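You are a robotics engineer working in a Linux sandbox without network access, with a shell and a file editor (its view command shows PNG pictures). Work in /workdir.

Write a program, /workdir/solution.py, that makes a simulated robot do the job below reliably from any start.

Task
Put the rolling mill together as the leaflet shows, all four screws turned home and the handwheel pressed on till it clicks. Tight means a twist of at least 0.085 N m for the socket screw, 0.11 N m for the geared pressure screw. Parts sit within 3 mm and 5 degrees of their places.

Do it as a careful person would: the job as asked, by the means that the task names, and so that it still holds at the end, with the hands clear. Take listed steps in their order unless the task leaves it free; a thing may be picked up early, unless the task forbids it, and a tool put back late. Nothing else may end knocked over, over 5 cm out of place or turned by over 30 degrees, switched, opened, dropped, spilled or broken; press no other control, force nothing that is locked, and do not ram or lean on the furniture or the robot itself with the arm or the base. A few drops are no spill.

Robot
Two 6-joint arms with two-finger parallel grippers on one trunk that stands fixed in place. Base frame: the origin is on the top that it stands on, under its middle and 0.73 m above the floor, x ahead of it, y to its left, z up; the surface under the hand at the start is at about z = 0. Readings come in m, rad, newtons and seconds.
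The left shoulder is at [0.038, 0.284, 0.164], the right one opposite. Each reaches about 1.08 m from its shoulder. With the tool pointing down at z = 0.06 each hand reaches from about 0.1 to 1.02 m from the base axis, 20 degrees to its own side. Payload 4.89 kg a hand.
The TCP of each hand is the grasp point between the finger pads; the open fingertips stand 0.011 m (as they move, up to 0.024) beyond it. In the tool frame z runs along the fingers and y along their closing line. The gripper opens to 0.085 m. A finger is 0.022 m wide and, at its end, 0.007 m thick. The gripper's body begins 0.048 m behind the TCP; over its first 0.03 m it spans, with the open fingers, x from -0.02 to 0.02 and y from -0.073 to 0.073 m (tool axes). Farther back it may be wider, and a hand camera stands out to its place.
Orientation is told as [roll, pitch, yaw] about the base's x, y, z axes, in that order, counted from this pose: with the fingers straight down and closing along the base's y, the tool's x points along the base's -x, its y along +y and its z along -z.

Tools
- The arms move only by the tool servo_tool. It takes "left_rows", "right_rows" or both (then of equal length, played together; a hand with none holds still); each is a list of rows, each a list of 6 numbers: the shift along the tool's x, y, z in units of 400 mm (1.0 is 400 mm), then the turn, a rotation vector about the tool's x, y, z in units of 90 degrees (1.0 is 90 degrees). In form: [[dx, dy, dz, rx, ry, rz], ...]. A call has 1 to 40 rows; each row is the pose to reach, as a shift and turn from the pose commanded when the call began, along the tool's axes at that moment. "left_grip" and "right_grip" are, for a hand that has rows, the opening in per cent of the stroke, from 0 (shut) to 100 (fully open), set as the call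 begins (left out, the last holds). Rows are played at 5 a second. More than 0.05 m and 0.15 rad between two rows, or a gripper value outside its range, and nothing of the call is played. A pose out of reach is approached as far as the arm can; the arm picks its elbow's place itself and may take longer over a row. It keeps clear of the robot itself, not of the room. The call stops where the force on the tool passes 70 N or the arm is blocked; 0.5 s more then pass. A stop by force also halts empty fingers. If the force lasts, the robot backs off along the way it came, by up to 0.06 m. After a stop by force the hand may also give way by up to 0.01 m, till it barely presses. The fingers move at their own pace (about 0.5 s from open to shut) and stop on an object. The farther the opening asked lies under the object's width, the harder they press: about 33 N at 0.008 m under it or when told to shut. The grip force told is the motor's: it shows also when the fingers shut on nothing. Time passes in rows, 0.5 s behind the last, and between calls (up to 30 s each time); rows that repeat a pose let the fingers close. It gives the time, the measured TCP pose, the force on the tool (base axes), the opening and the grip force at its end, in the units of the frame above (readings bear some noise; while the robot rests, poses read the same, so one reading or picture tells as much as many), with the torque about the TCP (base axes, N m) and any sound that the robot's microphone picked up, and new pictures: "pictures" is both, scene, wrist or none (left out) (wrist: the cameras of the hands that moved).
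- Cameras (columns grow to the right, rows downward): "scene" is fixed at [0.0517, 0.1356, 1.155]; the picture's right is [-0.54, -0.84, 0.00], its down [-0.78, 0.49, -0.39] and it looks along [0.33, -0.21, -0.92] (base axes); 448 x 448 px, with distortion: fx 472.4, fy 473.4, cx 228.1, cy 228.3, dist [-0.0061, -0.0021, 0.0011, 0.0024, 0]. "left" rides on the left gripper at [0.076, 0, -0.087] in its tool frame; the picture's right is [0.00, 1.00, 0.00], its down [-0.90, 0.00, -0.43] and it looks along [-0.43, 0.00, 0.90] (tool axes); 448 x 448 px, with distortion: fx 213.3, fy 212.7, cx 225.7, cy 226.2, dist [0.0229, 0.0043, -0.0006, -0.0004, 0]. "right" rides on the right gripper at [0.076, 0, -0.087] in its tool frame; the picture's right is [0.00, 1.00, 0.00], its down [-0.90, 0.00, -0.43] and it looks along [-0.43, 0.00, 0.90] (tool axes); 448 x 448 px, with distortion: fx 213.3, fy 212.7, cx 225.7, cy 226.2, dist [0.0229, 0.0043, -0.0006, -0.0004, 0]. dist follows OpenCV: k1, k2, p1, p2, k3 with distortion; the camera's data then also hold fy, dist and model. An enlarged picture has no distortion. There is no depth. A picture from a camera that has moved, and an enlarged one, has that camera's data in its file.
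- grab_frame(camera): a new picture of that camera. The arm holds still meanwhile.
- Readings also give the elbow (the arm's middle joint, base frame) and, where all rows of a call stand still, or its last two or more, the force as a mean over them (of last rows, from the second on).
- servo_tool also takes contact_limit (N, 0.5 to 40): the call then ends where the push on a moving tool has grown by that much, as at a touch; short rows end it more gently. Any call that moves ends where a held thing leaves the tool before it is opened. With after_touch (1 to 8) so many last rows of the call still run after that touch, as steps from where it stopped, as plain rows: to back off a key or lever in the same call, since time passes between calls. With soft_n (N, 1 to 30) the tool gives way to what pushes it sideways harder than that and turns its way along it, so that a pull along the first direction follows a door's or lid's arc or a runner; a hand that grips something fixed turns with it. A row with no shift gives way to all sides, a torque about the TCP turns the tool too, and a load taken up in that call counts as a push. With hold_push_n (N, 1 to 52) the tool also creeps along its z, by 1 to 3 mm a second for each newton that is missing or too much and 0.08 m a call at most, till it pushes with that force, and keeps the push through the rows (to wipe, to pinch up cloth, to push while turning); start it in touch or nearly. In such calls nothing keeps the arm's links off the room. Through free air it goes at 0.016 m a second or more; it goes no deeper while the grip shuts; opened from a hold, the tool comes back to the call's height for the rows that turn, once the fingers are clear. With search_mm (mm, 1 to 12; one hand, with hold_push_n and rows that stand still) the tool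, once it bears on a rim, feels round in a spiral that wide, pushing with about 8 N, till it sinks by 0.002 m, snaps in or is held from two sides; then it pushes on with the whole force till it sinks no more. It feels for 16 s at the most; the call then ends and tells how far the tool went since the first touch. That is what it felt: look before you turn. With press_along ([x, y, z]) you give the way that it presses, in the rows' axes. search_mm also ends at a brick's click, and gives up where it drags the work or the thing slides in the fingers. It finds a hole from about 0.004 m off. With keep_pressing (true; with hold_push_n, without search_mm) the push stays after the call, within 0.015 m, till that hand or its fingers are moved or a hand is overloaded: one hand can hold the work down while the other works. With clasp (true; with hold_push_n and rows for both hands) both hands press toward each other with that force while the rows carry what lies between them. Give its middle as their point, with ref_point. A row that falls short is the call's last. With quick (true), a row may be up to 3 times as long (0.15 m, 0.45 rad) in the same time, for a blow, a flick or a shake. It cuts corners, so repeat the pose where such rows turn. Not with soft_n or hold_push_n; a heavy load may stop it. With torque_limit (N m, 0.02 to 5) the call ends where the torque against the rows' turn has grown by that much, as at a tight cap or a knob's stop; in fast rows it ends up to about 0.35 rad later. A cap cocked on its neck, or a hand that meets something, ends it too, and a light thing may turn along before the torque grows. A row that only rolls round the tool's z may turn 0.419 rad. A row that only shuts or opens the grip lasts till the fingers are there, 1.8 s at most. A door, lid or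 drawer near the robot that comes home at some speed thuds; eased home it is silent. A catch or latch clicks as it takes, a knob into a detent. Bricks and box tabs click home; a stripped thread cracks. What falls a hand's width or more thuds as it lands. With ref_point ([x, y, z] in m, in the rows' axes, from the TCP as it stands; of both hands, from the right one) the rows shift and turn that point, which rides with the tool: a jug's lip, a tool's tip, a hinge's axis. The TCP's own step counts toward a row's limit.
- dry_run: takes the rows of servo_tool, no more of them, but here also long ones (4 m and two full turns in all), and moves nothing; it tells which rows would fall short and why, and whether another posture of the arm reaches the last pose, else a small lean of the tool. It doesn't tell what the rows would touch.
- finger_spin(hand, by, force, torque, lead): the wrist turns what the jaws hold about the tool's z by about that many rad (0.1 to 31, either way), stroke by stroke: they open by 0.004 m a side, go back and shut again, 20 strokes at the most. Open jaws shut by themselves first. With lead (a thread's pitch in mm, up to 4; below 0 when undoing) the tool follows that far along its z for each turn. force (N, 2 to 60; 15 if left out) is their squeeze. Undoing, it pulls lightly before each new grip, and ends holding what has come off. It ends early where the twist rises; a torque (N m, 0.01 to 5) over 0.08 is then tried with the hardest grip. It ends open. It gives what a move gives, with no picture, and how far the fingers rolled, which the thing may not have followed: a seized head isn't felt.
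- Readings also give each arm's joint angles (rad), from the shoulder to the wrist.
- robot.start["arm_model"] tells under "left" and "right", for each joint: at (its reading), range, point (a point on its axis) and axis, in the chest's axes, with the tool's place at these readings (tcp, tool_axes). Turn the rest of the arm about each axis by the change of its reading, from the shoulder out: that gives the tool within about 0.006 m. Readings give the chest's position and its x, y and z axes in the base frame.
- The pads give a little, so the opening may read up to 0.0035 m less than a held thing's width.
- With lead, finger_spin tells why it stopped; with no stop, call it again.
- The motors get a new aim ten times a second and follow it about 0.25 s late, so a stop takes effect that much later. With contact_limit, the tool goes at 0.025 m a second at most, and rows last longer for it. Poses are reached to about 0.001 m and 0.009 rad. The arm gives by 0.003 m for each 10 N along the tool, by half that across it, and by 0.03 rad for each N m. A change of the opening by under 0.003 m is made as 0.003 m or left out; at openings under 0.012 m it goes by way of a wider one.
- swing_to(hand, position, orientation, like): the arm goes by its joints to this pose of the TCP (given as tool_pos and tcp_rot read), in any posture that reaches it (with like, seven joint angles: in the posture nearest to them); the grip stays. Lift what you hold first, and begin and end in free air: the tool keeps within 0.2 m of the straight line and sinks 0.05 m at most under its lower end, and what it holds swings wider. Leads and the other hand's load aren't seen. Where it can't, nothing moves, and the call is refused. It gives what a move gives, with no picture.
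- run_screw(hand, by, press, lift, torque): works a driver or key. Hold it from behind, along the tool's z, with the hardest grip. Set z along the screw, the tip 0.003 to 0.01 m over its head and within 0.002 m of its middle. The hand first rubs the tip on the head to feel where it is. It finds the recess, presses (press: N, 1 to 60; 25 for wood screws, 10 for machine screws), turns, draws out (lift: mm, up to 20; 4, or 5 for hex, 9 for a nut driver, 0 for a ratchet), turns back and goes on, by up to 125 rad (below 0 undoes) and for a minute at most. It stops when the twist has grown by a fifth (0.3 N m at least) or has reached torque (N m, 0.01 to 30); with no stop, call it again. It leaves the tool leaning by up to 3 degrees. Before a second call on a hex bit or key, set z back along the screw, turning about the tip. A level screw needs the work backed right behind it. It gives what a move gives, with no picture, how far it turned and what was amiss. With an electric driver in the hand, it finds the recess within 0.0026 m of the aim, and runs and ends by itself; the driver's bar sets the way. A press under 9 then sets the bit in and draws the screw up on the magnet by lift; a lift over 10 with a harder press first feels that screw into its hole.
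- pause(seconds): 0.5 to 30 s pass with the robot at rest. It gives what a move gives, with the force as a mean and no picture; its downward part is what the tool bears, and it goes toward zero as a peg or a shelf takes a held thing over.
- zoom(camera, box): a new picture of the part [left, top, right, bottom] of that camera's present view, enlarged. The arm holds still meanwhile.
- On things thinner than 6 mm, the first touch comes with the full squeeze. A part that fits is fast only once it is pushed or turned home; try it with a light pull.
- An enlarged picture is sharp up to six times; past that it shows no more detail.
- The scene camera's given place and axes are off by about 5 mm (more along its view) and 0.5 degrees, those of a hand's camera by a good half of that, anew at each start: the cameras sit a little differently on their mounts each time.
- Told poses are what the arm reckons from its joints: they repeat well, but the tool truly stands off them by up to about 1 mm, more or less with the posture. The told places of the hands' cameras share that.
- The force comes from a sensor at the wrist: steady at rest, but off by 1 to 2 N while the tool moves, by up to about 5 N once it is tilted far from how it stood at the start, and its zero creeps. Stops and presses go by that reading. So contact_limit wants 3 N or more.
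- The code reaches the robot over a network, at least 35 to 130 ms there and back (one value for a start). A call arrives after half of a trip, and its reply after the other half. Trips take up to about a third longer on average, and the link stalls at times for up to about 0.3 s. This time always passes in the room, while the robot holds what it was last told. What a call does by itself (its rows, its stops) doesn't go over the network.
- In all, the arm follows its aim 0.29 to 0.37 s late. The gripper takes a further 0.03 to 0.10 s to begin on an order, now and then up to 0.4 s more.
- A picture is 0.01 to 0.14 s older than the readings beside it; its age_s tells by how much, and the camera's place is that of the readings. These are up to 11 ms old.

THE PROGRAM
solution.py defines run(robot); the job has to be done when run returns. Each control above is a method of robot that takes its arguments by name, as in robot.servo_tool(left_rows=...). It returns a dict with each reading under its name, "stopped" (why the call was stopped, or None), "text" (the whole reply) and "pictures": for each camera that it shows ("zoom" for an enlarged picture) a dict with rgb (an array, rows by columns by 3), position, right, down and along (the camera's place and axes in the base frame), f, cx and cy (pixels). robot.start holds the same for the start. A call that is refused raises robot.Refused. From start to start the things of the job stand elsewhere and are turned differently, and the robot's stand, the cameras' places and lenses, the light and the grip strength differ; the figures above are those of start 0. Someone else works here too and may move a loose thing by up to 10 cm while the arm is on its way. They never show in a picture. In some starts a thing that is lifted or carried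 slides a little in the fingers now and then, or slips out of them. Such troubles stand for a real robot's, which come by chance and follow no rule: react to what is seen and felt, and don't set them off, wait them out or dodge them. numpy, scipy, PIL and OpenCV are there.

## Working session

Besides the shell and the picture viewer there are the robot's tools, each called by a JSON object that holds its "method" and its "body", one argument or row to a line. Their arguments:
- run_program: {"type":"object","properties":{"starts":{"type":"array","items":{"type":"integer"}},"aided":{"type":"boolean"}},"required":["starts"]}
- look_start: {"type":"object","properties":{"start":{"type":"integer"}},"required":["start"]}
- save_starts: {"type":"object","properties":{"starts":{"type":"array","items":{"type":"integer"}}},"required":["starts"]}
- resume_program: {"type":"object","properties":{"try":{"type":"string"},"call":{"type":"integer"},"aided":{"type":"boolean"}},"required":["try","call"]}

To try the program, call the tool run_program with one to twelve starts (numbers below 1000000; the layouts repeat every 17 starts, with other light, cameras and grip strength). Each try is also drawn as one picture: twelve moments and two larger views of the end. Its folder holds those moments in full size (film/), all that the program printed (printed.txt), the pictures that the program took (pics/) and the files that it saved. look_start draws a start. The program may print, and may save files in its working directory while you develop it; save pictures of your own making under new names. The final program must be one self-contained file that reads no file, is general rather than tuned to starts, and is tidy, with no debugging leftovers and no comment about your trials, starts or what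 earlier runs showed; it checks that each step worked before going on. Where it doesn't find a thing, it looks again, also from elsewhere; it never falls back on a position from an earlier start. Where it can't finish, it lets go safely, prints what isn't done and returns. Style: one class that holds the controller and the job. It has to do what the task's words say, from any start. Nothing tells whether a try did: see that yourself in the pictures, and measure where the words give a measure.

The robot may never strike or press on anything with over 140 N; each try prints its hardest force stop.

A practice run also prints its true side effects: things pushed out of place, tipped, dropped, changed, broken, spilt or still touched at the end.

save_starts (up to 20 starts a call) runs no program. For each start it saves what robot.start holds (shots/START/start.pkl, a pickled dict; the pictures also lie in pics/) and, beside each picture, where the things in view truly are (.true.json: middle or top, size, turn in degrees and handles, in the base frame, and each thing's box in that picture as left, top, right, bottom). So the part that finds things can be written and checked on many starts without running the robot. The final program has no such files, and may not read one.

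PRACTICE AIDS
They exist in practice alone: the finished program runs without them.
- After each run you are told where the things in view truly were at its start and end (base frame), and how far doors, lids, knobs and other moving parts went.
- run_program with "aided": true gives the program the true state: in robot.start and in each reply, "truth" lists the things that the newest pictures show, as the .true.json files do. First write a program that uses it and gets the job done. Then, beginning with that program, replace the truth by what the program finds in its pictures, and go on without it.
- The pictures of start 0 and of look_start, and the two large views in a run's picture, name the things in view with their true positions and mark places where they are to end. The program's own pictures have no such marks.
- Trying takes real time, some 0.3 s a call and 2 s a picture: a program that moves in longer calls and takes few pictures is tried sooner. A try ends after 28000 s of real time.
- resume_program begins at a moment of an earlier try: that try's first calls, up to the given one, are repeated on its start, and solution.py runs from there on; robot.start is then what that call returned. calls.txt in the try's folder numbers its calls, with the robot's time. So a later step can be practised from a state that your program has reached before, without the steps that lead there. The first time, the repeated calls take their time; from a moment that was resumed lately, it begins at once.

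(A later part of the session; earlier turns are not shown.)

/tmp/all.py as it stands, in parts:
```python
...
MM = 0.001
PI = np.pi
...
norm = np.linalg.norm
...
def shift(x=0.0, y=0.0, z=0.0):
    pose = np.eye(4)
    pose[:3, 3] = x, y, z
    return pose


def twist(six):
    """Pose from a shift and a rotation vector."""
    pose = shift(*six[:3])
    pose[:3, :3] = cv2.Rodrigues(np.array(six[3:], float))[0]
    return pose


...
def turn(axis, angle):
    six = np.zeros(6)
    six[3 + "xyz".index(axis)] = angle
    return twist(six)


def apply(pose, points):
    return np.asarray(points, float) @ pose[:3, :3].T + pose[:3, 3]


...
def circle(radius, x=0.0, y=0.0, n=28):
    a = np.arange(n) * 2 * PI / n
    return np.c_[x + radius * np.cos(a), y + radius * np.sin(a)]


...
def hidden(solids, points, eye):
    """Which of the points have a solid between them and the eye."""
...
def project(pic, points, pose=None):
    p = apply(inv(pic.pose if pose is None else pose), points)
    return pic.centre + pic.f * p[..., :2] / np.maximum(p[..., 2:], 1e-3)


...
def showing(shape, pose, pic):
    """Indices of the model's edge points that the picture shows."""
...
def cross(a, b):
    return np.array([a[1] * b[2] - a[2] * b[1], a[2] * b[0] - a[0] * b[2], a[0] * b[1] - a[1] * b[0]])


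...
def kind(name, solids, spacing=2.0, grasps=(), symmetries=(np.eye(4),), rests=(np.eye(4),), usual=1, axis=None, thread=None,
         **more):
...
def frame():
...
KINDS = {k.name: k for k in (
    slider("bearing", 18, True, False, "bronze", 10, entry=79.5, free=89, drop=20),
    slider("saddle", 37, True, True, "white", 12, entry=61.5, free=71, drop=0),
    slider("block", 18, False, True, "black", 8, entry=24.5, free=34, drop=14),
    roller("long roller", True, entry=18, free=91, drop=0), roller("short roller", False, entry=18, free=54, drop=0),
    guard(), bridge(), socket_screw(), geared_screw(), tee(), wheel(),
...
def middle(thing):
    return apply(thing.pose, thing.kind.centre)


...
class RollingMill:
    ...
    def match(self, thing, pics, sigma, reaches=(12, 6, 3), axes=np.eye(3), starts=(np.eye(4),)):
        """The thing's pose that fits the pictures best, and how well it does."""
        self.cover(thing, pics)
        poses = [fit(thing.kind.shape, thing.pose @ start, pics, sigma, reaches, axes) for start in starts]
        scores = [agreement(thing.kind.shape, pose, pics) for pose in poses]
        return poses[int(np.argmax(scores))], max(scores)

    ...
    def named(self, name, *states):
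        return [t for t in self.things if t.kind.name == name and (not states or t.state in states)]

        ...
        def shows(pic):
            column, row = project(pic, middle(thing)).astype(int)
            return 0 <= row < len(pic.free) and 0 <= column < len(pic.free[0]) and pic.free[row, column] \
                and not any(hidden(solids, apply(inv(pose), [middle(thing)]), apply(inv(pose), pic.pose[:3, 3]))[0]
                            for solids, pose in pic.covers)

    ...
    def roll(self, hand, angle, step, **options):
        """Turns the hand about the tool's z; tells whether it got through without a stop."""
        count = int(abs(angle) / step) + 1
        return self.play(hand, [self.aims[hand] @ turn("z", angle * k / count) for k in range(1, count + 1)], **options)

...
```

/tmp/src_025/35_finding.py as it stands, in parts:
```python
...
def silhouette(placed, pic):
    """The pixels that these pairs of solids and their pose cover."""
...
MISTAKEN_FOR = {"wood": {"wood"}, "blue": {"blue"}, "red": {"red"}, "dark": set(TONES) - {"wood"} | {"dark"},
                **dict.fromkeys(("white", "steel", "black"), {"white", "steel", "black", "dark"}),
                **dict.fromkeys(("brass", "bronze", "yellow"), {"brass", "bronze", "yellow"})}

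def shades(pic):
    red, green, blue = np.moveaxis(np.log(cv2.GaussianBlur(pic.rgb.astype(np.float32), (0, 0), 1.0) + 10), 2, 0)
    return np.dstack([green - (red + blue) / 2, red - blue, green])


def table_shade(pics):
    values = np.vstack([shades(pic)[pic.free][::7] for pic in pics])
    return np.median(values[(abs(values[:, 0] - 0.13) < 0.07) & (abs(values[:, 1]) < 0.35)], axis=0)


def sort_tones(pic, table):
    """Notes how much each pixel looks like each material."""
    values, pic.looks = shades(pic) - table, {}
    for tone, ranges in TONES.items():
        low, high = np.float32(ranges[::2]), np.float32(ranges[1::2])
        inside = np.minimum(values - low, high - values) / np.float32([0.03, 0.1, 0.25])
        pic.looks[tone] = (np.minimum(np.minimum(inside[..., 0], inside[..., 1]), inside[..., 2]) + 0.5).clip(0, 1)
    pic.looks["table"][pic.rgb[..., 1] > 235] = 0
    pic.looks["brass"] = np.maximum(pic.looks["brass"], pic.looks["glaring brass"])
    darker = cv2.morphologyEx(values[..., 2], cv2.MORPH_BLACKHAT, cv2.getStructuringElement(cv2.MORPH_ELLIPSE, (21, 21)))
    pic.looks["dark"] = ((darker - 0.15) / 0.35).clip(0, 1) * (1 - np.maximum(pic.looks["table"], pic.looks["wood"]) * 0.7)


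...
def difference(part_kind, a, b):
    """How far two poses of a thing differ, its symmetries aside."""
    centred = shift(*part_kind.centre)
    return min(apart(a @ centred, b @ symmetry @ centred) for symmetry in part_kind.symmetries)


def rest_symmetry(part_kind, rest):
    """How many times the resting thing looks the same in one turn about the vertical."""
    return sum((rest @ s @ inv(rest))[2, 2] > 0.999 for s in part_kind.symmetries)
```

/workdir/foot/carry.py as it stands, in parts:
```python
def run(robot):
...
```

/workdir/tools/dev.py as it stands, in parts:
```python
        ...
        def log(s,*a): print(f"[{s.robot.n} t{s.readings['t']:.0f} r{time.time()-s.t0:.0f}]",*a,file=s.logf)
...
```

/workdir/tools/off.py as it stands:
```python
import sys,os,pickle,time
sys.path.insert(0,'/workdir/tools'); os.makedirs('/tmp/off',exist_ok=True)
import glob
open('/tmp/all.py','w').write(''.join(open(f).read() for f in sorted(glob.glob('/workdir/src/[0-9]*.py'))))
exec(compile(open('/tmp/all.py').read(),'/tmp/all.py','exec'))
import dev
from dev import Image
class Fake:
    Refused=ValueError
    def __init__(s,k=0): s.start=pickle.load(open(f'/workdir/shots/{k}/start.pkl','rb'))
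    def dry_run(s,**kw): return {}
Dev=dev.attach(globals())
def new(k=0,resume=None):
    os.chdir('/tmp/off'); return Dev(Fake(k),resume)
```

```bash
cd /workdir && cat > src/40_posing.py <<'E'


# ---------------------------------------------------------------- telling how a thing lies

OUTLINE, MARGIN = 20, 28


def spread_turns(count):
    """Turns that are spread evenly over all there are."""
    k = np.arange(count) + 0.5
    a, b, r, s = 2 * PI * k / np.sqrt(2), 2 * PI * k / 1.53375117, np.sqrt(k / count), np.sqrt(1 - k / count)
    return Rotation.from_quat(np.c_[r * np.sin(a), r * np.cos(a), s * np.sin(b), s * np.cos(b)]).as_matrix()


TURNS = spread_turns(4000)
SIDES = spread_turns(300)[:, 2]


def any_turns(part_kind):
    """All the ways that a thing can be turned, its symmetries aside."""
    return TURNS[np.einsum("nij,sji->ns", TURNS, np.array(part_kind.symmetries)[:, :3, :3]).argmax(1) == 0]


def resting_poses(part_kind, rest):
    return [turn("z", yaw) @ rest for yaw in np.arange(0, 2 * PI / rest_symmetry(part_kind, rest) - 0.01, PI / 12)]


def lattice(part_kind, centre, halves):
    """Places in a box, close enough together to look for this kind at each."""
    step = part_kind.radius / 10
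    ticks = [np.arange(-int(half / step), int(half / step) + 1) * step for half in halves]
    return centre + np.stack(np.meshgrid(*ticks), -1).reshape(-1, 3)


@functools.cache
def sketch(name, side):
    """Some of a kind's edge points that show from this side, their edges' directions, and points within it."""
    part_kind = KINDS[name]
    shape, normal = part_kind.shape, part_kind.shape.n1 + part_kind.shape.n2
    f1, f2 = shape.n1 @ SIDES[side] > 0, shape.n2 @ SIDES[side] > 0
    seen = np.flatnonzero(np.where(shape.sharp, f1 | f2, f1 != f2))
    seen = seen[~hidden(shape.solids, (shape.points + 0.06 * MM * normal)[seen], part_kind.centre + SIDES[side])]
    length = np.cumsum(shape.size[seen] * norm(np.cross(shape.along[seen], SIDES[side]), axis=1))
    seen = seen[np.searchsorted(length, (np.arange(72) + 0.5) / 72 * length[-1])]
    inward = -normal[seen] / norm(normal[seen], axis=1)[:, None] * 0.1 * part_kind.radius
    points = shape.points[seen] - part_kind.centre
    return np.vstack([points, (points + inward)[::2]]), shape.along[seen]


def clues(part_kind, pic, centre, shade, known):
    """Notes, at a scale that suits the kind, where unexplained edges run each of eight ways and where its material shows."""
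    pic.scale = min(1.0, OUTLINE * norm(pic.pose[:3, 3] - centre) / (part_kind.radius * pic.f))
    small = Record(rgb=cv2.resize(pic.rgb, None, fx=pic.scale, fy=pic.scale, interpolation=cv2.INTER_AREA))
    tones = cv2.resize(pic.tones, small.rgb.shape[1::-1], interpolation=cv2.INTER_AREA)
    right, down = (cv2.Sobel(tones, cv2.CV_32F, *order, scale=1 / 8) for order in ((1, 0), (0, 1)))
    slopes = np.array([norm(down * np.cos(a) - right * np.sin(a), axis=2) for a in np.arange(8) * PI / 8], np.float32)
    edges = (slopes - np.roll(slopes, 4, 0)).clip(0) ** 2
    edges /= edges + 0.03 ** 2
    explained = np.zeros_like(edges)
    for thing in known:
        shape, seen = thing.kind.shape, showing(thing.kind.shape, thing.pose, pic)
        a, b = (project(pic, apply(thing.pose, shape.points[seen] + s * MM * shape.along[seen])) * pic.scale for s in (-1.3, 1.3))
        for start, end, way in zip(np.int32(a), np.int32(b), bearing(b - a)):
            for k in (way - 1, way, way + 1):
                cv2.line(explained[k % 8], start.tolist(), end.tolist(), 0.85, 3)
    edges = np.array([cv2.GaussianBlur(cv2.dilate(e, np.ones((3, 3))), (0, 0), 0.8) for e in edges * (1 - explained)])
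    edges -= 0.6 * cv2.GaussianBlur(edges.mean(0), (0, 0), 4)
    sort_tones(small, shade, 0.5)
    material = np.max([small.looks[tone] for tone in part_kind.tones], axis=0)
    taken = silhouette([([s for s in t.kind.solids if s.tone in MISTAKEN_FOR[part_kind.tones[0]]], t.pose) for t in known], pic)
    free = (1 - silhouette(pic.own, pic)) * (True if pic.free is None else pic.free)
    taken, free = (cv2.resize(np.float32(mask), small.rgb.shape[1::-1]) for mask in (taken, free))
    pic.clues = np.vstack([edges, [(material - 0.4) * (1 - 0.7 * taken)]]) * free


def bearing(along):
    """Which of eight ways lines in a picture run."""
    return np.round(np.arctan2(along[:, 1], along[:, 0]) * 8 / PI).astype(int) % 8


def likely_poses(part_kind, pics, turns, places):
    """For each turn and each patch of places, how well the thing fits the pictures' clues at best, and its pose there."""
    found, patches = [], ((places - places.min(0)) // 0.07) @ [1, 50, 2500]
    for patch in np.unique(patches):
        spots, views = places[patches == patch], []
        for pic in pics:
            xy = np.int32(project(pic, spots) * pic.scale)
            corner, size = xy.min(0), np.ptp(xy, axis=0) + 1
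            move = np.float32([[1, 0, MARGIN - corner[0]], [0, 1, MARGIN - corner[1]]])
            window = np.array([cv2.warpAffine(layer, move, (size + 2 * MARGIN).tolist()) for layer in pic.clues])
            views.append((np.lib.stride_tricks.sliding_window_view(window, size[::-1], (1, 2)), (xy - corner) @ [1, size[0]],
                          (project(pic, spots.mean(0) + MM * np.eye(3)) - project(pic, spots.mean(0))) * pic.scale / MM,
                          pic.pose[:3, 3] - spots.mean(0)))
        for rotation in turns:
            scores = 0.0
            for windows, index, slope, eye in views:
                points, along = sketch(part_kind.name, np.argmax(SIDES @ (eye @ rotation)))
                x, y = np.int32(points @ rotation.T @ slope + MARGIN + 0.5).clip(0, 2 * MARGIN).T
                layers = np.r_[bearing(along @ rotation.T @ slope), np.full(len(points) - len(along), 8)]
                scores = scores + windows[layers, y, x].mean(0).ravel()[index]
            pose = shift(*spots[scores.argmax()] - rotation @ part_kind.centre)
            pose[:3, :3] = rotation
            found.append((scores.max() / len(pics), pose))
    return found


def best_apart(part_kind, scored, count, least_apart):
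    """The best few of the scored poses that differ from one another."""
    kept = []
    for score, pose in sorted(scored, key=lambda s: -s[0])[:30 * count]:
        if len(kept) < count and all(difference(part_kind, pose, other) > least_apart for _, other in kept):
            kept.append((score, pose))
    return kept


def sharpened(part_kind, pics, pose):
    """A likely pose made more exact by trying small turns and shifts of it."""
    for step in (0.12, 0.08, 0.04):
        turns = [twist([0, 0, 0, *axis * step])[:3, :3] @ pose[:3, :3] for axis in (0 * X, X, -X, Y, -Y, Z, -Z)]
        places = lattice(part_kind, apply(pose, part_kind.centre), [0.11 * part_kind.radius] * 3)
        score, pose = max(likely_poses(part_kind, pics, turns, places), key=lambda s: s[0])
    return score, pose
E
python - <<'E'
def sub(f,a,b):
    s=open(f).read(); assert s.count(a)==1,(f,a,s.count(a)); open(f,'w').write(s.replace(a,b))
f='/workdir/src/35_finding.py'
sub(f,'''def shades(pic):
    red, green, blue = np.moveaxis(np.log(cv2.GaussianBlur(pic.rgb.astype(np.float32), (0, 0), 1.0) + 10), 2, 0)''','''def shades(pic, blur=1.0):
    red, green, blue = np.moveaxis(np.log(cv2.GaussianBlur(pic.rgb.astype(np.float32), (0, 0), blur) + 10), 2, 0)''')
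sub(f,'def sort_tones(pic, table):','def sort_tones(pic, table, blur=1.0):')
sub(f,'shades(pic) - table, {}','shades(pic, blur) - table, {}')
E
cat > /tmp/t.py <<'E'
exec(open('/workdir/tools/off.py').read())
m=new(10,'/workdir/runs/025_start27/ck_9.pkl')
def load(f):
    P=[Record(**d) for d in pickle.load(open(f,'rb'))]
    for p in P: p.tones=cv2.GaussianBlur(np.log(p.rgb.astype(np.float32)+25),(0,0),0.7); p.covers=[]
    return P
P=load('/workdir/runs/025_start27/pics_652.pkl'); shade=table_shade(P)
part=m.named('bridge')[0]; c=apply(m.frame.pose,[0,0,0.09]); P=sorted(P,key=lambda p:norm(p.pose[:3,3]-c))[:3]
print([p.pose[:3,3] for p in P])
known=[t for t in m.things if t is not part and norm(middle(t)-c)<0.25 and t.kind.name!='clutter']
t0=time.time()
for p in P: clues(part.kind,p,c,shade,known)
print(time.time()-t0,[p.scale for p in P])
pl=lattice(part.kind,c,[0.1,0.13,0.09]); T=any_turns(part.kind); print(len(pl),len(T))
S=likely_poses(part.kind,P,T,pl); print(time.time()-t0)
B=best_apart(part.kind,S,8,0.03); ims=[]
for s,pose in B:
    s2,pose=sharpened(part.kind,P,pose); part.pose=pose
    pose,sc=Dev.__mro__[1].match(m,part,P,[0.005,0.005,0.005,0.1,0.1,0.1],(6,4,3)); print('%.2f %.2f %.2f'%(s,s2,sc),apply(pose,part.kind.centre)*1000,pose[:3,2],time.time()-t0)
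    if len(ims)<3:
        for p in P[:3] if not ims else []:
            im=p.rgb.copy(); sh=part.kind.shape
            for x,y in project(p,apply(pose,sh.points[showing(sh,pose,p)])): cv2.circle(im,(int(x),int(y)),0,(255,0,255),-1)
            x,y=project(p,c).astype(int); ims.append(np.pad(im,((150,150),(150,150),(0,0)))[y:y+300,x:x+300])
Image.fromarray(np.hstack(ims)).resize((1350,450)).save('/tmp/m.jpg')
E
python /tmp/t.py
```

```text
[array([ 0.35, -0.28,  0.53]), array([ 0.35, -0.48,  0.53]), array([ 0.26, -0.38,  0.53])]
0.28119587898254395 [np.float64(0.2014908732546714), np.float64(0.20159988517244412), np.float64(0.2033214849118301)]
26825 2001
15.706177473068237
0.39 0.39 0.19 [ 481.37 -354.79  168.75] [-0.96 -0.09 -0.27] 15.802473783493042
0.38 0.41 0.46 [ 479.04 -333.29  157.85] [-0.94 -0.   -0.35] 15.892069816589355
0.37 0.38 0.44 [ 478.77 -444.05  158.86] [-0.94 -0.   -0.35] 15.977731227874756
0.37 0.38 0.19 [ 482.76 -312.18  173.21] [-0.95  0.21 -0.25] 16.045518159866333
0.37 0.40 0.22 [ 490.12 -352.06  143.65] [-0.93  0.03 -0.36] 16.11823558807373
0.37 0.40 0.31 [ 480.48 -371.97  148.48] [-0.94 -0.   -0.35] 16.189463138580322
0.37 0.40 0.16 [ 484.39 -373.37  173.79] [-0.92  0.   -0.39] 16.252545595169067
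0.37 0.39 0.25 [ 481.5  -438.15  166.86] [-0.94 -0.02 -0.34] 16.343758821487427
```

```bash
cd /workdir && ls && wc -l src/* && cat build.sh && cat foot/full.py
```

```text
build.sh
data
foot
lg.sh
pics
runs
shots
solution.py
src
start0
tools
v
  221 src/10_geom.py
  125 src/15_pictures.py
  143 src/20_arm.py
  226 src/30_parts.py
  225 src/35_finding.py
  122 src/40_posing.py
  171 src/50_control.py
   85 src/60_look.py
  137 src/65_survey.py
  263 src/70_handle.py
  106 src/75_drive.py
   80 src/80_job.py
 1904 total
#!/bin/bash
# build.sh FOOTER  -> solution.py
cd /workdir; cat src/[0-9]*.py > solution.py; cat "$1" >> solution.py; python -c "
import importlib.util as u; s=u.spec_from_file_location('s','/workdir/solution.py'); m=u.module_from_spec(s); s.loader.exec_module(m)"


def run(robot):
    import sys, traceback, json
    sys.path.insert(0, '/workdir/tools')
    import dev
    cfg = json.load(open('/workdir/tools/cfg.json'))
    m = dev.attach(globals())(robot, cfg.get('ck'))
    k = 0
    try:
        if not cfg.get('ck'):
            m.survey(); m.next = 0; m.checkpoint('0')
        for k in range(m.next, cfg.get('last', 16)):
            m.log('STEP', k, LEAFLET_ORDER[k][0])
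            m.step(*LEAFLET_ORDER[k]); m.next = k + 1; m.checkpoint(str(k + 1))
        m.withdraw(); m.log('DONE'); print('done', getattr(m, 'troubles', 0))
    except Exception as e:
        traceback.print_exc(file=m.logf); print('failed', k, str(e)[:80])
```

```bash
cd /workdir && cat src/10_geom.py src/15_pictures.py src/20_arm.py
```

```text
import collections
import functools
import itertools
from types import SimpleNamespace as Record

import cv2
import numpy as np
from scipy.spatial.distance import cdist
from scipy.spatial.transform import Rotation

MM = 0.001
PI = np.pi
inv = np.linalg.inv
norm = np.linalg.norm


# ---------------------------------------------------------------- poses

def shift(x=0.0, y=0.0, z=0.0):
    pose = np.eye(4)
    pose[:3, 3] = x, y, z
    return pose


def twist(six):
    """Pose from a shift and a rotation vector."""
    pose = shift(*six[:3])
    pose[:3, :3] = cv2.Rodrigues(np.array(six[3:], float))[0]
    return pose


def untwist(pose):
    return np.r_[pose[:3, 3], Rotation.from_matrix(pose[:3, :3]).as_rotvec()]


def turn(axis, angle):
    six = np.zeros(6)
    six[3 + "xyz".index(axis)] = angle
    return twist(six)


def apply(pose, points):
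    return np.asarray(points, float) @ pose[:3, :3].T + pose[:3, 3]


def apart(a, b):
    """One number for how far two poses differ; a radian counts as 0.1 m."""
    cosine = (np.trace(a[:3, :3].T @ b[:3, :3]) - 1) / 2
    return norm(a[:3, 3] - b[:3, 3]) + 0.1 * np.arccos(min(max(cosine, -1.0), 1.0))


def heading(pose):
    return np.arctan2(pose[1, 0], pose[0, 0])


def wrap(angle, period=2 * PI):
    return (angle + period / 2) % period - period / 2


DOWN = np.diag([-1.0, 1.0, -1.0, 1.0])


# ---------------------------------------------------------------- solids (sizes in mm)

def circle(radius, x=0.0, y=0.0, n=28):
    a = np.arange(n) * 2 * PI / n
    return np.c_[x + radius * np.cos(a), y + radius * np.sin(a)]


def cog(teeth, root, tip, root_width, tip_width):
    """Outline of a spur gear with one tooth on the x axis."""
    tooth = np.array([root - 0.5j * root_width, tip - 0.5j * tip_width,
                      tip + 0.5j * tip_width, root + 0.5j * root_width])
    points = np.concatenate([tooth * np.exp(2j * PI * k / teeth) for k in range(teeth)])
    return np.c_[points.real, points.imag]


def prism(outline, z0, z1, tone, pose=np.eye(4), holes=()):
    """A counter-clockwise outline drawn out along z."""
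    loops = [np.array(outline, float) * MM] + [np.array(h, float)[::-1] * MM for h in holes]
    return Record(loops=loops, z0=z0 * MM, z1=z1 * MM, tone=tone, pose=pose, back=inv(pose),
                  a=np.vstack(loops), b=np.vstack([np.roll(v, -1, 0) for v in loops]))


def box(x0, x1, y0, y1, z0, z1, tone, pose=np.eye(4), holes=()):
    x0, x1, y0, y1 = *sorted((x0, x1)), *sorted((y0, y1))
    return prism([(x0, y0), (x1, y0), (x1, y1), (x0, y1)], z0, z1, tone, pose, holes)


def rod(radius, z0, z1, tone, pose=np.eye(4), x=0.0, y=0.0, holes=()):
    return prism(circle(radius, x, y), z0, z1, tone, pose, holes)


def within(solid, xy):
    """Which of the points lie inside the solid's outline."""
    a, b = solid.a, solid.b
    x, y = xy[:, :1], xy[:, 1:2]
    straddles = (a[:, 1] > y) != (b[:, 1] > y)
    slope = (b[:, 0] - a[:, 0]) / (b[:, 1] - a[:, 1] + 1e-15)
    return (straddles & (x < a[:, 0] + (y - a[:, 1]) * slope)).sum(1) % 2 == 1


def hidden(solids, points, eye):
    """Which of the points have a solid between them and the eye."""
    blocked = np.zeros(len(points), bool)
    for solid in solids:
        p = apply(solid.back, points)
        ray = apply(solid.back, eye) - p
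        low = np.r_[solid.a.min(0), solid.z0]
        high = np.r_[solid.a.max(0), solid.z1]
        ta, tb = (low - p) / (ray + 1e-15), (high - p) / (ray + 1e-15)
        t0, t1 = np.minimum(ta, tb).max(1).clip(0), np.maximum(ta, tb).min(1).clip(None, 1)
        near = np.flatnonzero((t0 < t1) & ~blocked)
        if len(solid.a) > 4 and len(near):
            s = p[near, :2] + t0[near, None] * ray[near, :2]
            d = (t1 - t0)[near, None] * ray[near, :2]
            e = solid.b - solid.a
            wx, wy = solid.a[:, 0] - s[:, :1], solid.a[:, 1] - s[:, 1:]
            det = d[:, :1] * e[:, 1] - d[:, 1:] * e[:, 0] + 1e-18
            u, v = (wx * e[:, 1] - wy * e[:, 0]) / det, (wx * d[:, 1:] - wy * d[:, :1]) / det
            crosses = ((u >= 0) & (u <= 1) & (v >= 0) & (v <= 1)).any(1)
            near = near[crosses | within(solid, s + d / 2)]
        blocked[near] = True
    return blocked


def edges_of(solids):
    """Rows of start, end, the two faces' normals and whether the edge is sharp."""
    rows = []
    for solid in solids:
        for loop in solid.loops:
            n = len(loop)
            along = np.roll(loop, -1, 0) - loop
            side = np.c_[along[:, 1], -along[:, 0], np.zeros(n)] / norm(along, axis=1)[:, None]
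            before, up = np.roll(side, 1, 0), np.tile([0.0, 0.0, 1.0], (n, 1))
            low, high = np.c_[loop, np.full(n, solid.z0)], np.c_[loop, np.full(n, solid.z1)]
            for a, b, n1, n2 in ((high, np.roll(high, -1, 0), side, up), (low, np.roll(low, -1, 0), side, -up),
                                 (low, high, side, before)):
                axes = solid.pose[:3, :3].T
                rows.append(np.c_[apply(solid.pose, a), apply(solid.pose, b), n1 @ axes, n2 @ axes,
                                  (n1 * n2).sum(1) < 0.9])
    return np.vstack(rows)


def model(solids, spacing):
    """Solids with points spread along those of their edges that can show."""
    edges = edges_of(solids)
    length = norm(edges[:, 3:6] - edges[:, :3], axis=1)
    count = np.maximum(1, np.round(length / (spacing * MM))).astype(int)
    index = np.repeat(np.arange(len(edges)), count)
    part = np.concatenate([(np.arange(n) + 0.5) / n for n in count])
    e = edges[index]
    points = e[:, :3] + (e[:, 3:6] - e[:, :3]) * part[:, None]
    keep = np.ones(len(e), bool)
    for solid in solids:
        for out, back in ((e[:, 6:9], e[:, 9:12]), (e[:, 9:12], e[:, 6:9])):
            p = apply(solid.back, points + (out - back * 0.5 * e[:, 12:]) * 0.1 * MM)
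            covered = (p[:, 2] > solid.z0) & (p[:, 2] < solid.z1) & within(solid, p[:, :2])
            p = apply(solid.back, points + (out + back) * 0.1 * MM)
            buried = (p[:, 2] > solid.z0) & (p[:, 2] < solid.z1) & within(solid, p[:, :2])
            p = apply(solid.back, points + (out - back) * 0.1 * MM)
            flush = (p[:, 2] > solid.z0) & (p[:, 2] < solid.z1) & within(solid, p[:, :2])
            keep &= ~(buried | (covered & flush & (e[:, 12] > 0)))
    e, index = e[keep], index[keep]
    return Record(solids=solids, points=points[keep], along=(e[:, 3:6] - e[:, :3]) / length[index, None],
                  n1=e[:, 6:9], n2=e[:, 9:12], sharp=e[:, 12] > 0, index=index, part=part[keep],
                  size=np.minimum(length[index] / count[index] / (spacing * MM), 1.0))


# ---------------------------------------------------------------- distances

def body(solids, spacing):
    """Solids taken as boxes and cylinders, with points along their edges."""
    places, halves, rounds, points = [], [], [], []
    for solid in solids:
        low, high = np.r_[solid.a.min(0), solid.z0], np.r_[solid.a.max(0), solid.z1]
        half, place = (high - low) / 2, solid.pose @ shift(*(low + high) / 2)
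        radii = norm(solid.loops[0] - (low + high)[:2] / 2, axis=1)
        is_round = len(radii) > 8 and radii.min() > 0.8 * radii.max()
        ticks = [np.linspace(-h, h, int(np.ceil(2 * h / (spacing * MM))) + 1) for h in half]
        if is_round:
            ring = circle(half[0], n=max(3 * len(ticks[0]), 8))
            grid = np.c_[np.tile(ring, (len(ticks[2]), 1)), np.repeat(ticks[2], len(ring))]
        else:
            grid = np.vstack([list(itertools.product(*(t if k == axis else t[[0, -1]] for k, t in enumerate(ticks))))
                              for axis in range(3)])
        places.append(place)
        halves.append(half)
        rounds.append(is_round)
        points.append(apply(place, grid))
    return Record(places=np.array(places), halves=np.array(halves), rounds=np.array(rounds), points=np.vstack(points),
                  counts=np.array([len(p) for p in points]))


def gather(placed):
    """One body from pairs of a body and its pose."""
    return Record(places=np.vstack([pose @ b.places for b, pose in placed]),
                  points=np.vstack([apply(pose, b.points) for b, pose in placed]),
                  **{key: np.concatenate([getattr(b, key) for b, _ in placed]) for key in ("halves", "rounds", "counts")})


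def distances(bulk, points, which=slice(None)):
    """Signed distance of each point (columns) from each of the body's solids (rows)."""
    places, halves, rounds = bulk.places[which], bulk.halves[which], bulk.rounds[which]
    p = (points - places[:, None, :3, 3]) @ places[:, :3, :3]
    q = np.abs(p) - halves[:, None]
    q[rounds, :, 0] = np.hypot(p[rounds, :, 0], p[rounds, :, 1]) - halves[rounds, :1]
    q[rounds, :, 1] = -1.0
    return norm(q.clip(0), axis=2) + q.max(2).clip(None, 0)


def gap(a, b, enough):
    """The distance between two bodies, as far as it is under enough."""
    near = distances(b, a.places[:, :3, 3]) - norm(a.halves, axis=1) < enough
    if not near.any():
        return enough
    of_a, of_b = near.any(0), near.any(1)
    return min(enough, distances(b, a.points[np.repeat(of_a, a.counts)], of_b).min(),
               distances(a, b.points[np.repeat(of_b, b.counts)], of_a).min())


# ---------------------------------------------------------------- pictures

def picture(raw):
    told = shift(*raw["position"])
    axes = np.column_stack([raw["right"], raw["down"], raw["along"]])
    told[:3, :3] = Rotation.from_matrix(axes).as_matrix()
    rgb = np.ascontiguousarray(raw["rgb"])
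    tones = cv2.GaussianBlur(np.log(rgb.astype(np.float32) + 25.0), (0, 0), 0.7)
    return Record(rgb=rgb, tones=tones, told=told, pose=told, f=raw["f"], centre=np.array([raw["cx"], raw["cy"]]),
                  covers=[], free=None)


def project(pic, points, pose=None):
    p = apply(inv(pic.pose if pose is None else pose), points)
    return pic.centre + pic.f * p[..., :2] / np.maximum(p[..., 2:], 1e-3)


def sample(image, xy):
    flat = xy.reshape(-1, xy.shape[-2] if xy.ndim > 2 else 1, 2).astype(np.float32)
    values = cv2.remap(image, flat[..., 0], flat[..., 1], cv2.INTER_LINEAR, borderMode=cv2.BORDER_REPLICATE)
    return values.reshape(xy.shape[:-1] + image.shape[2:])


def showing(shape, pose, pic):
    """Indices of the model's edge points that the picture shows."""
    eye = apply(inv(pose), pic.pose[:3, 3])
    ray = eye - shape.points
    f1, f2 = (ray * shape.n1).sum(1) > 0, (ray * shape.n2).sum(1) > 0
    world = apply(pose, shape.points)
    xy = project(pic, world)
    inside = (xy > 3).all(1) & (xy < np.array(pic.rgb.shape[1::-1]) - 4).all(1) & (world[:, 2] > -3 * MM)
    seen = np.flatnonzero(np.where(shape.sharp, f1 | f2, f1 != f2) & inside)
    if pic.free is not None:
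        seen = seen[pic.free[xy[seen, 1].astype(int), xy[seen, 0].astype(int)]]
    lifted = shape.points[seen] + (shape.n1 + shape.n2)[seen] * 0.06 * MM
    keep = ~hidden(shape.solids, lifted, eye)
    for solids, place in pic.covers:
        keep &= ~hidden(solids, apply(inv(place) @ pose, lifted), apply(inv(place), pic.pose[:3, 3]))
    return seen[keep]


def edge_marks(shape, pose, pic, reach):
    """For each edge point in view, the picture's strongest edges across it, up to reach pixels off."""
    seen = showing(shape, pose, pic)
    if len(seen) < 4:
        return None
    world = apply(pose, shape.points[seen])
    xy = project(pic, world)
    along = project(pic, world + shape.along[seen] @ pose[:3, :3].T * MM) - xy
    length = norm(along, axis=1) + 1e-9
    along /= length[:, None]
    normal = along[:, ::-1] * [1, -1]
    steps = np.arange(-reach - 2, reach + 3)
    line = xy[:, None] + normal[:, None] * steps[:, None]
    ahead, mid, behind = (sample(pic.tones, line + along[:, None] * k) for k in (1.5, 0.0, -1.5))
    profile = (ahead + mid + behind) / 3
    across = norm(profile[:, 2:] - profile[:, :-2], axis=2) / 2
    strength = (across - norm(ahead - behind, axis=2)[:, 1:-1] / 3).clip(0)
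    left, here, right = across[:, :-2], across[:, 1:-1], across[:, 2:]
    peaks = np.where((here >= left) & (here > right), strength[:, 1:-1], 0)
    offset = steps[2:-2] + ((left - right) / (2 * np.minimum(left - 2 * here + right, -1e-6))).clip(-0.5, 0.5)
    best = np.argsort(-peaks, axis=1)[:, :4]
    peaks, offset = np.take_along_axis(peaks, best, 1), np.take_along_axis(offset, best, 1)
    return Record(pic=pic, seen=seen, xy=xy, normal=normal, offset=offset,
                  strength=peaks ** 2 / (peaks ** 2 + 0.04 ** 2) * (0.6 + 0.4 * np.tanh(peaks / 0.2)),
                  weight=shape.size[seen] * np.minimum(length / np.percentile(length, 75), 1.0))


def pull(marks, xy, spread):
    """How far each point is to move across its edge, and how much that counts."""
    gap = marks.offset - ((xy - marks.xy) * marks.normal).sum(1)[:, None]
    match = marks.strength * np.exp(-0.5 * (gap / spread) ** 2)
    total = match.sum(1)
    return (match * gap).sum(1) / (total + 1e-9), marks.weight * total / (total + 0.15)


def solve(marks, pixels, sigma, spreads, start=None):
    """Unknowns, known beforehand to within sigma, that lay pixels(unknowns) on the marked edges."""
    x = np.zeros(len(sigma)) if start is None else start.copy()
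    here = pixels(x)
    slopes = [np.empty((len(m.xy), len(x))) for m in marks]
    for k, step in enumerate(np.eye(len(x)) * 1e-5):
        for slope, m, a, b in zip(slopes, marks, here, pixels(x + step)):
            slope[:, k] = ((b - a) * m.normal).sum(1) / 1e-5
    slope = np.vstack(slopes)
    for spread in spreads:
        gap, weight = map(np.concatenate, zip(*(pull(m, xy, spread) for m, xy in zip(marks, pixels(x)))))
        weight = weight / (8 * max(spread, 1.0) ** 2)
        x += np.linalg.solve(slope.T @ (slope * weight[:, None]) + np.diag(sigma ** -2.0),
                             slope.T @ (gap * weight) - x * sigma ** -2.0)
    return x


def agreement(shape, pose, pics):
    """The share of the model's edges that the pictures bear out."""
    got = total = 0.0
    for marks in filter(None, (edge_marks(shape, pose, pic, 3) for pic in pics)):
        got += marks.weight @ (marks.strength * np.exp(-0.5 * (marks.offset / 1.3) ** 2)).max(1)
        total += marks.weight.sum()
    return got / (total + 10.0)


def fit(shape, pose, pics, sigma, reaches=(12, 6, 3), axes=np.eye(3)):
    """Pose that lays the model on the pictures; sigma bounds its shift and turn along the given axes."""
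    sigma = np.array(sigma, float)
    free = sigma > 0
    pivot = shift(*apply(pose, shape.points.mean(0)))
    pivot[:3, :3] = axes
    rest = inv(pivot) @ pose

    def posed(x):
        six = np.zeros(6)
        six[free] = x
        return pivot @ twist(six) @ rest

    x = np.zeros(free.sum())
    for reach in reaches:
        marks = list(filter(None, (edge_marks(shape, posed(x), pic, reach) for pic in pics)))
        if not marks:
            break
        x = solve(marks, lambda v: [project(m.pic, apply(posed(v), shape.points[m.seen])) for m in marks],
                  sigma[free], np.geomspace(reach / 1.7, max(reach / 4, 0.9), 6), x)
    return posed(x)


# ---------------------------------------------------------------- the arms

HANDS = ("left", "right")
MIRROR = {"left": np.eye(4), "right": np.diag([1.0, -1.0, 1.0, 1.0])}
SHOULDER = np.array([0.06, 0.42, 0.164])
UPPER_ARM, FOREARM, WRIST_OFFSET, WRIST, HAND = 0.425, 0.392, 0.134, 0.1, 0.242
JOINT_LOW = np.array([-2.967, -1.658, 0.035, -1.152, -2.967, -3.054])
JOINT_HIGH = np.array([2.967, 1.955, 2.862, 4.765, 2.967, 3.054])
ARM_RADIUS = 0.047
ROW_UNITS = np.array([0.4] * 3 + [PI / 2] * 3)
RESOLUTION = np.array([0.0006] * 3 + [0.005] * 3)
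CAMERA = np.array([0.076, 0.0, -0.087])
UP = np.array([0.0, 0.0, 1.0])


def cross(a, b):
    return np.array([a[1] * b[2] - a[2] * b[1], a[2] * b[0] - a[0] * b[2], a[0] * b[1] - a[1] * b[0]])


def joints(hand, tool, margin=0.0):
    """Joint angles for a tool pose with the elbow up, or None where there are none."""
    tool = MIRROR[hand] @ tool @ MIRROR[hand]
    x, z = tool[:3, 0], tool[:3, 2]
    wrist = tool[:3, 3] - HAND * z - SHOULDER
    radius = np.hypot(wrist[0], wrist[1])
    if radius < WRIST_OFFSET + 0.03:
        return None
    pan = -np.arctan2(wrist[1], wrist[0]) - np.arcsin(WRIST_OFFSET / radius)
    out, side = np.array([np.cos(pan), -np.sin(pan), 0.0]), np.array([np.sin(pan), np.cos(pan), 0.0])
    link = cross(z, side)
    if norm(link) < 0.25:
        return None
    link /= norm(link)
    far, high = (wrist - WRIST * link) @ out, wrist[2] - WRIST * link[2]
    bend = (far ** 2 + high ** 2 - UPPER_ARM ** 2 - FOREARM ** 2) / (2 * UPPER_ARM * FOREARM)
    if abs(bend) > 1:
        return None
    elbow = np.arccos(bend)
    lift = np.arctan2(far, high) - np.arctan2(FOREARM * np.sin(elbow), UPPER_ARM + FOREARM * bend)
    pitch = (lift + elbow + PI / 2 - np.arctan2(link @ out, link[2]) - JOINT_LOW[3]) % (2 * PI) + JOINT_LOW[3]
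    q = np.array([pan, lift, elbow, pitch, np.arccos(-z @ side), np.arctan2(cross(link, x) @ z, -link @ x)])
    slack = margin * np.array([1, 1, 2, 1, 1, 1])
    return q if (q > JOINT_LOW + slack).all() and (q < JOINT_HIGH - margin).all() else None


def posture(hand, q):
    """The tool's pose at these joint angles, and points down the middle of the forearm and wrist."""
    out, side = np.array([np.cos(q[0]), -np.sin(q[0]), 0.0]), np.array([np.sin(q[0]), np.cos(q[0]), 0.0])
    upper, fore, link = (np.sin(a) * out + np.cos(a) * UP for a in (q[1], q[1] + q[2], q[1] + q[2] - q[3] + PI / 2))
    z = np.sin(q[4]) * cross(side, link) - np.cos(q[4]) * side
    x = np.sin(q[5]) * cross(z, link) - np.cos(q[5]) * link
    elbow = SHOULDER + UPPER_ARM * upper
    first = elbow + FOREARM * fore
    second = first - WRIST_OFFSET * side
    third = second + WRIST * link
    tool = shift(*third + HAND * z)
    tool[:3, :3] = np.column_stack([x, cross(z, x), z])
    spine = np.vstack([np.linspace(elbow, first, 13), np.linspace(first + 0.02 * side, second, 6),
                       np.linspace(second - 0.02 * link, third, 5), np.linspace(third - 0.02 * z, third + 0.1 * z, 5)])
    return MIRROR[hand] @ tool @ MIRROR[hand], apply(MIRROR[hand], spine)


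def limbs(hand, q):
    """Balls that fill the whole arm and its hand."""
    tool, spine = posture(hand, q)
    shoulder, inward = apply(MIRROR[hand], [SHOULDER, -0.138 * np.array([np.sin(q[0]), np.cos(q[0]), 0.0])])
    upper = np.vstack([np.linspace(shoulder, shoulder + 1.15 * inward, 4), np.linspace(shoulder, spine[0], 11) + inward,
                       np.linspace(spine[0] + 1.1 * inward, spine[0], 4)])
    palm = apply(tool, [(0, 0, -0.1), (0, 0.035, -0.05), (0, -0.035, -0.05), (0.06, 0, -0.1), (0, 0, -0.02)])
    return Record(spine=spine, centres=np.vstack([upper, spine, palm]),
                  radii=np.r_[np.full(len(upper), 0.06), np.full(len(spine) + len(palm), 0.045)])


def between(a, b):
    """The room between two sets of balls."""
    return (cdist(a.centres, b.centres) - a.radii[:, None] - b.radii).min()


def upper_arm(hand, tool):
    """The base, the shoulder and the upper arm, which may stand in the camera's way: pairs of solids and their pose."""
    q, side = joints(hand, tool), MIRROR[hand][1, 1]
    base = shift(*SHOULDER * [1, side, 1])
    placed = [([rod(76, -164, -145, "black"), rod(62, -145, 75, "black")], base)]
    if q is not None:
        link = [rod(62, 0, 215, "black", turn("x", side * PI / 2)), rod(56, 0, 480, "black", y=-side * 138)]
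        placed.append((link, base @ turn("z", -side * q[0]) @ turn("y", q[1])))
    return placed


def fingertip(width):
    """How far the fingertips stand beyond the TCP at this opening (both in mm)."""
    return 24 - 13 * ((width / 2 - 4) / 38.5) ** 2


def jaws(width, grow=0.0):
    """The palm and the fingers at this opening."""
    half, tip = width / 2, fingertip(width)
    span = max(62, half + 31)
    extents = [(-20, 20, -span, span, -95, -48)]
    for s in (1, -1):
        extents += [(-11, 11, *sorted((s * half, s * (half + 7.5))), tip - 6, tip),
                    (-11, 11, *sorted((s * half, s * (half + 13.5))), tip - 38, tip - 6),
                    (-19, 19, *sorted((s * half, s * (half + 30))), tip - 55, tip - 38),
                    (-20, 20, *sorted((s * 13, s * (half + 31))), -48, min(tip - 50, -30))]
    return [box(*np.add(e, [-grow, grow] * 3), "black") for e in extents]


@functools.cache
def gripper(width):
    """The whole hand with its camera, for telling distances."""
    return body(jaws(width) + [box(-30, 30, -40, 40, -100, -78, "black"), rod(40, -150, -95, "black"),
                               box(-59, -30, -18, 18, -120, -78, "black"), box(30, 62, -18, 18, -125, -98, "black"),
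                               box(60, 100, -18, 18, -118, -79, "black")], 7)


def spaced(poses, metres, radians):
    """Evenly spread poses along a dense path, no further apart than given; the first is left out."""
    steps = np.array([untwist(inv(a) @ b) for a, b in zip(poses, poses[1:])])
    run = np.r_[0, np.cumsum(np.maximum(norm(steps[:, :3], axis=1) / metres, norm(steps[:, 3:], axis=1) / radians))]
    marks = np.interp(np.linspace(0, run[-1], int(run[-1]) + 2)[1:], run, np.arange(len(poses)))
    index = np.minimum(marks.astype(int), len(steps) - 1)
    return [poses[i] @ twist(steps[i] * (m - i)) for i, m in zip(index, marks)]


def sweep(hand, start, goal):
    """The tool's path when all joints turn evenly, or None."""
    a, b = joints(hand, start), joints(hand, goal)
    if a is None or b is None:
        return None
    return [posture(hand, q)[0] for q in np.linspace(a, b, 3 + int(8 * np.abs(b - a).max()))]


def viewpoint(target, distance, yaw, tilt):
    """Tool pose whose camera sees the target, clear of the fingers, from that far and that much off the vertical."""
    tool = turn("z", yaw) @ turn("y", 0.1 - tilt) @ DOWN
    tool[:3, 3] = target - tool[:3, :3] @ (CAMERA + distance * np.array([-np.sin(0.1), 0.0, np.cos(0.1)]))
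    return tool


def upright(x, y, z, yaw=0.0):
    return shift(x, y, z) @ turn("z", yaw) @ DOWN
```

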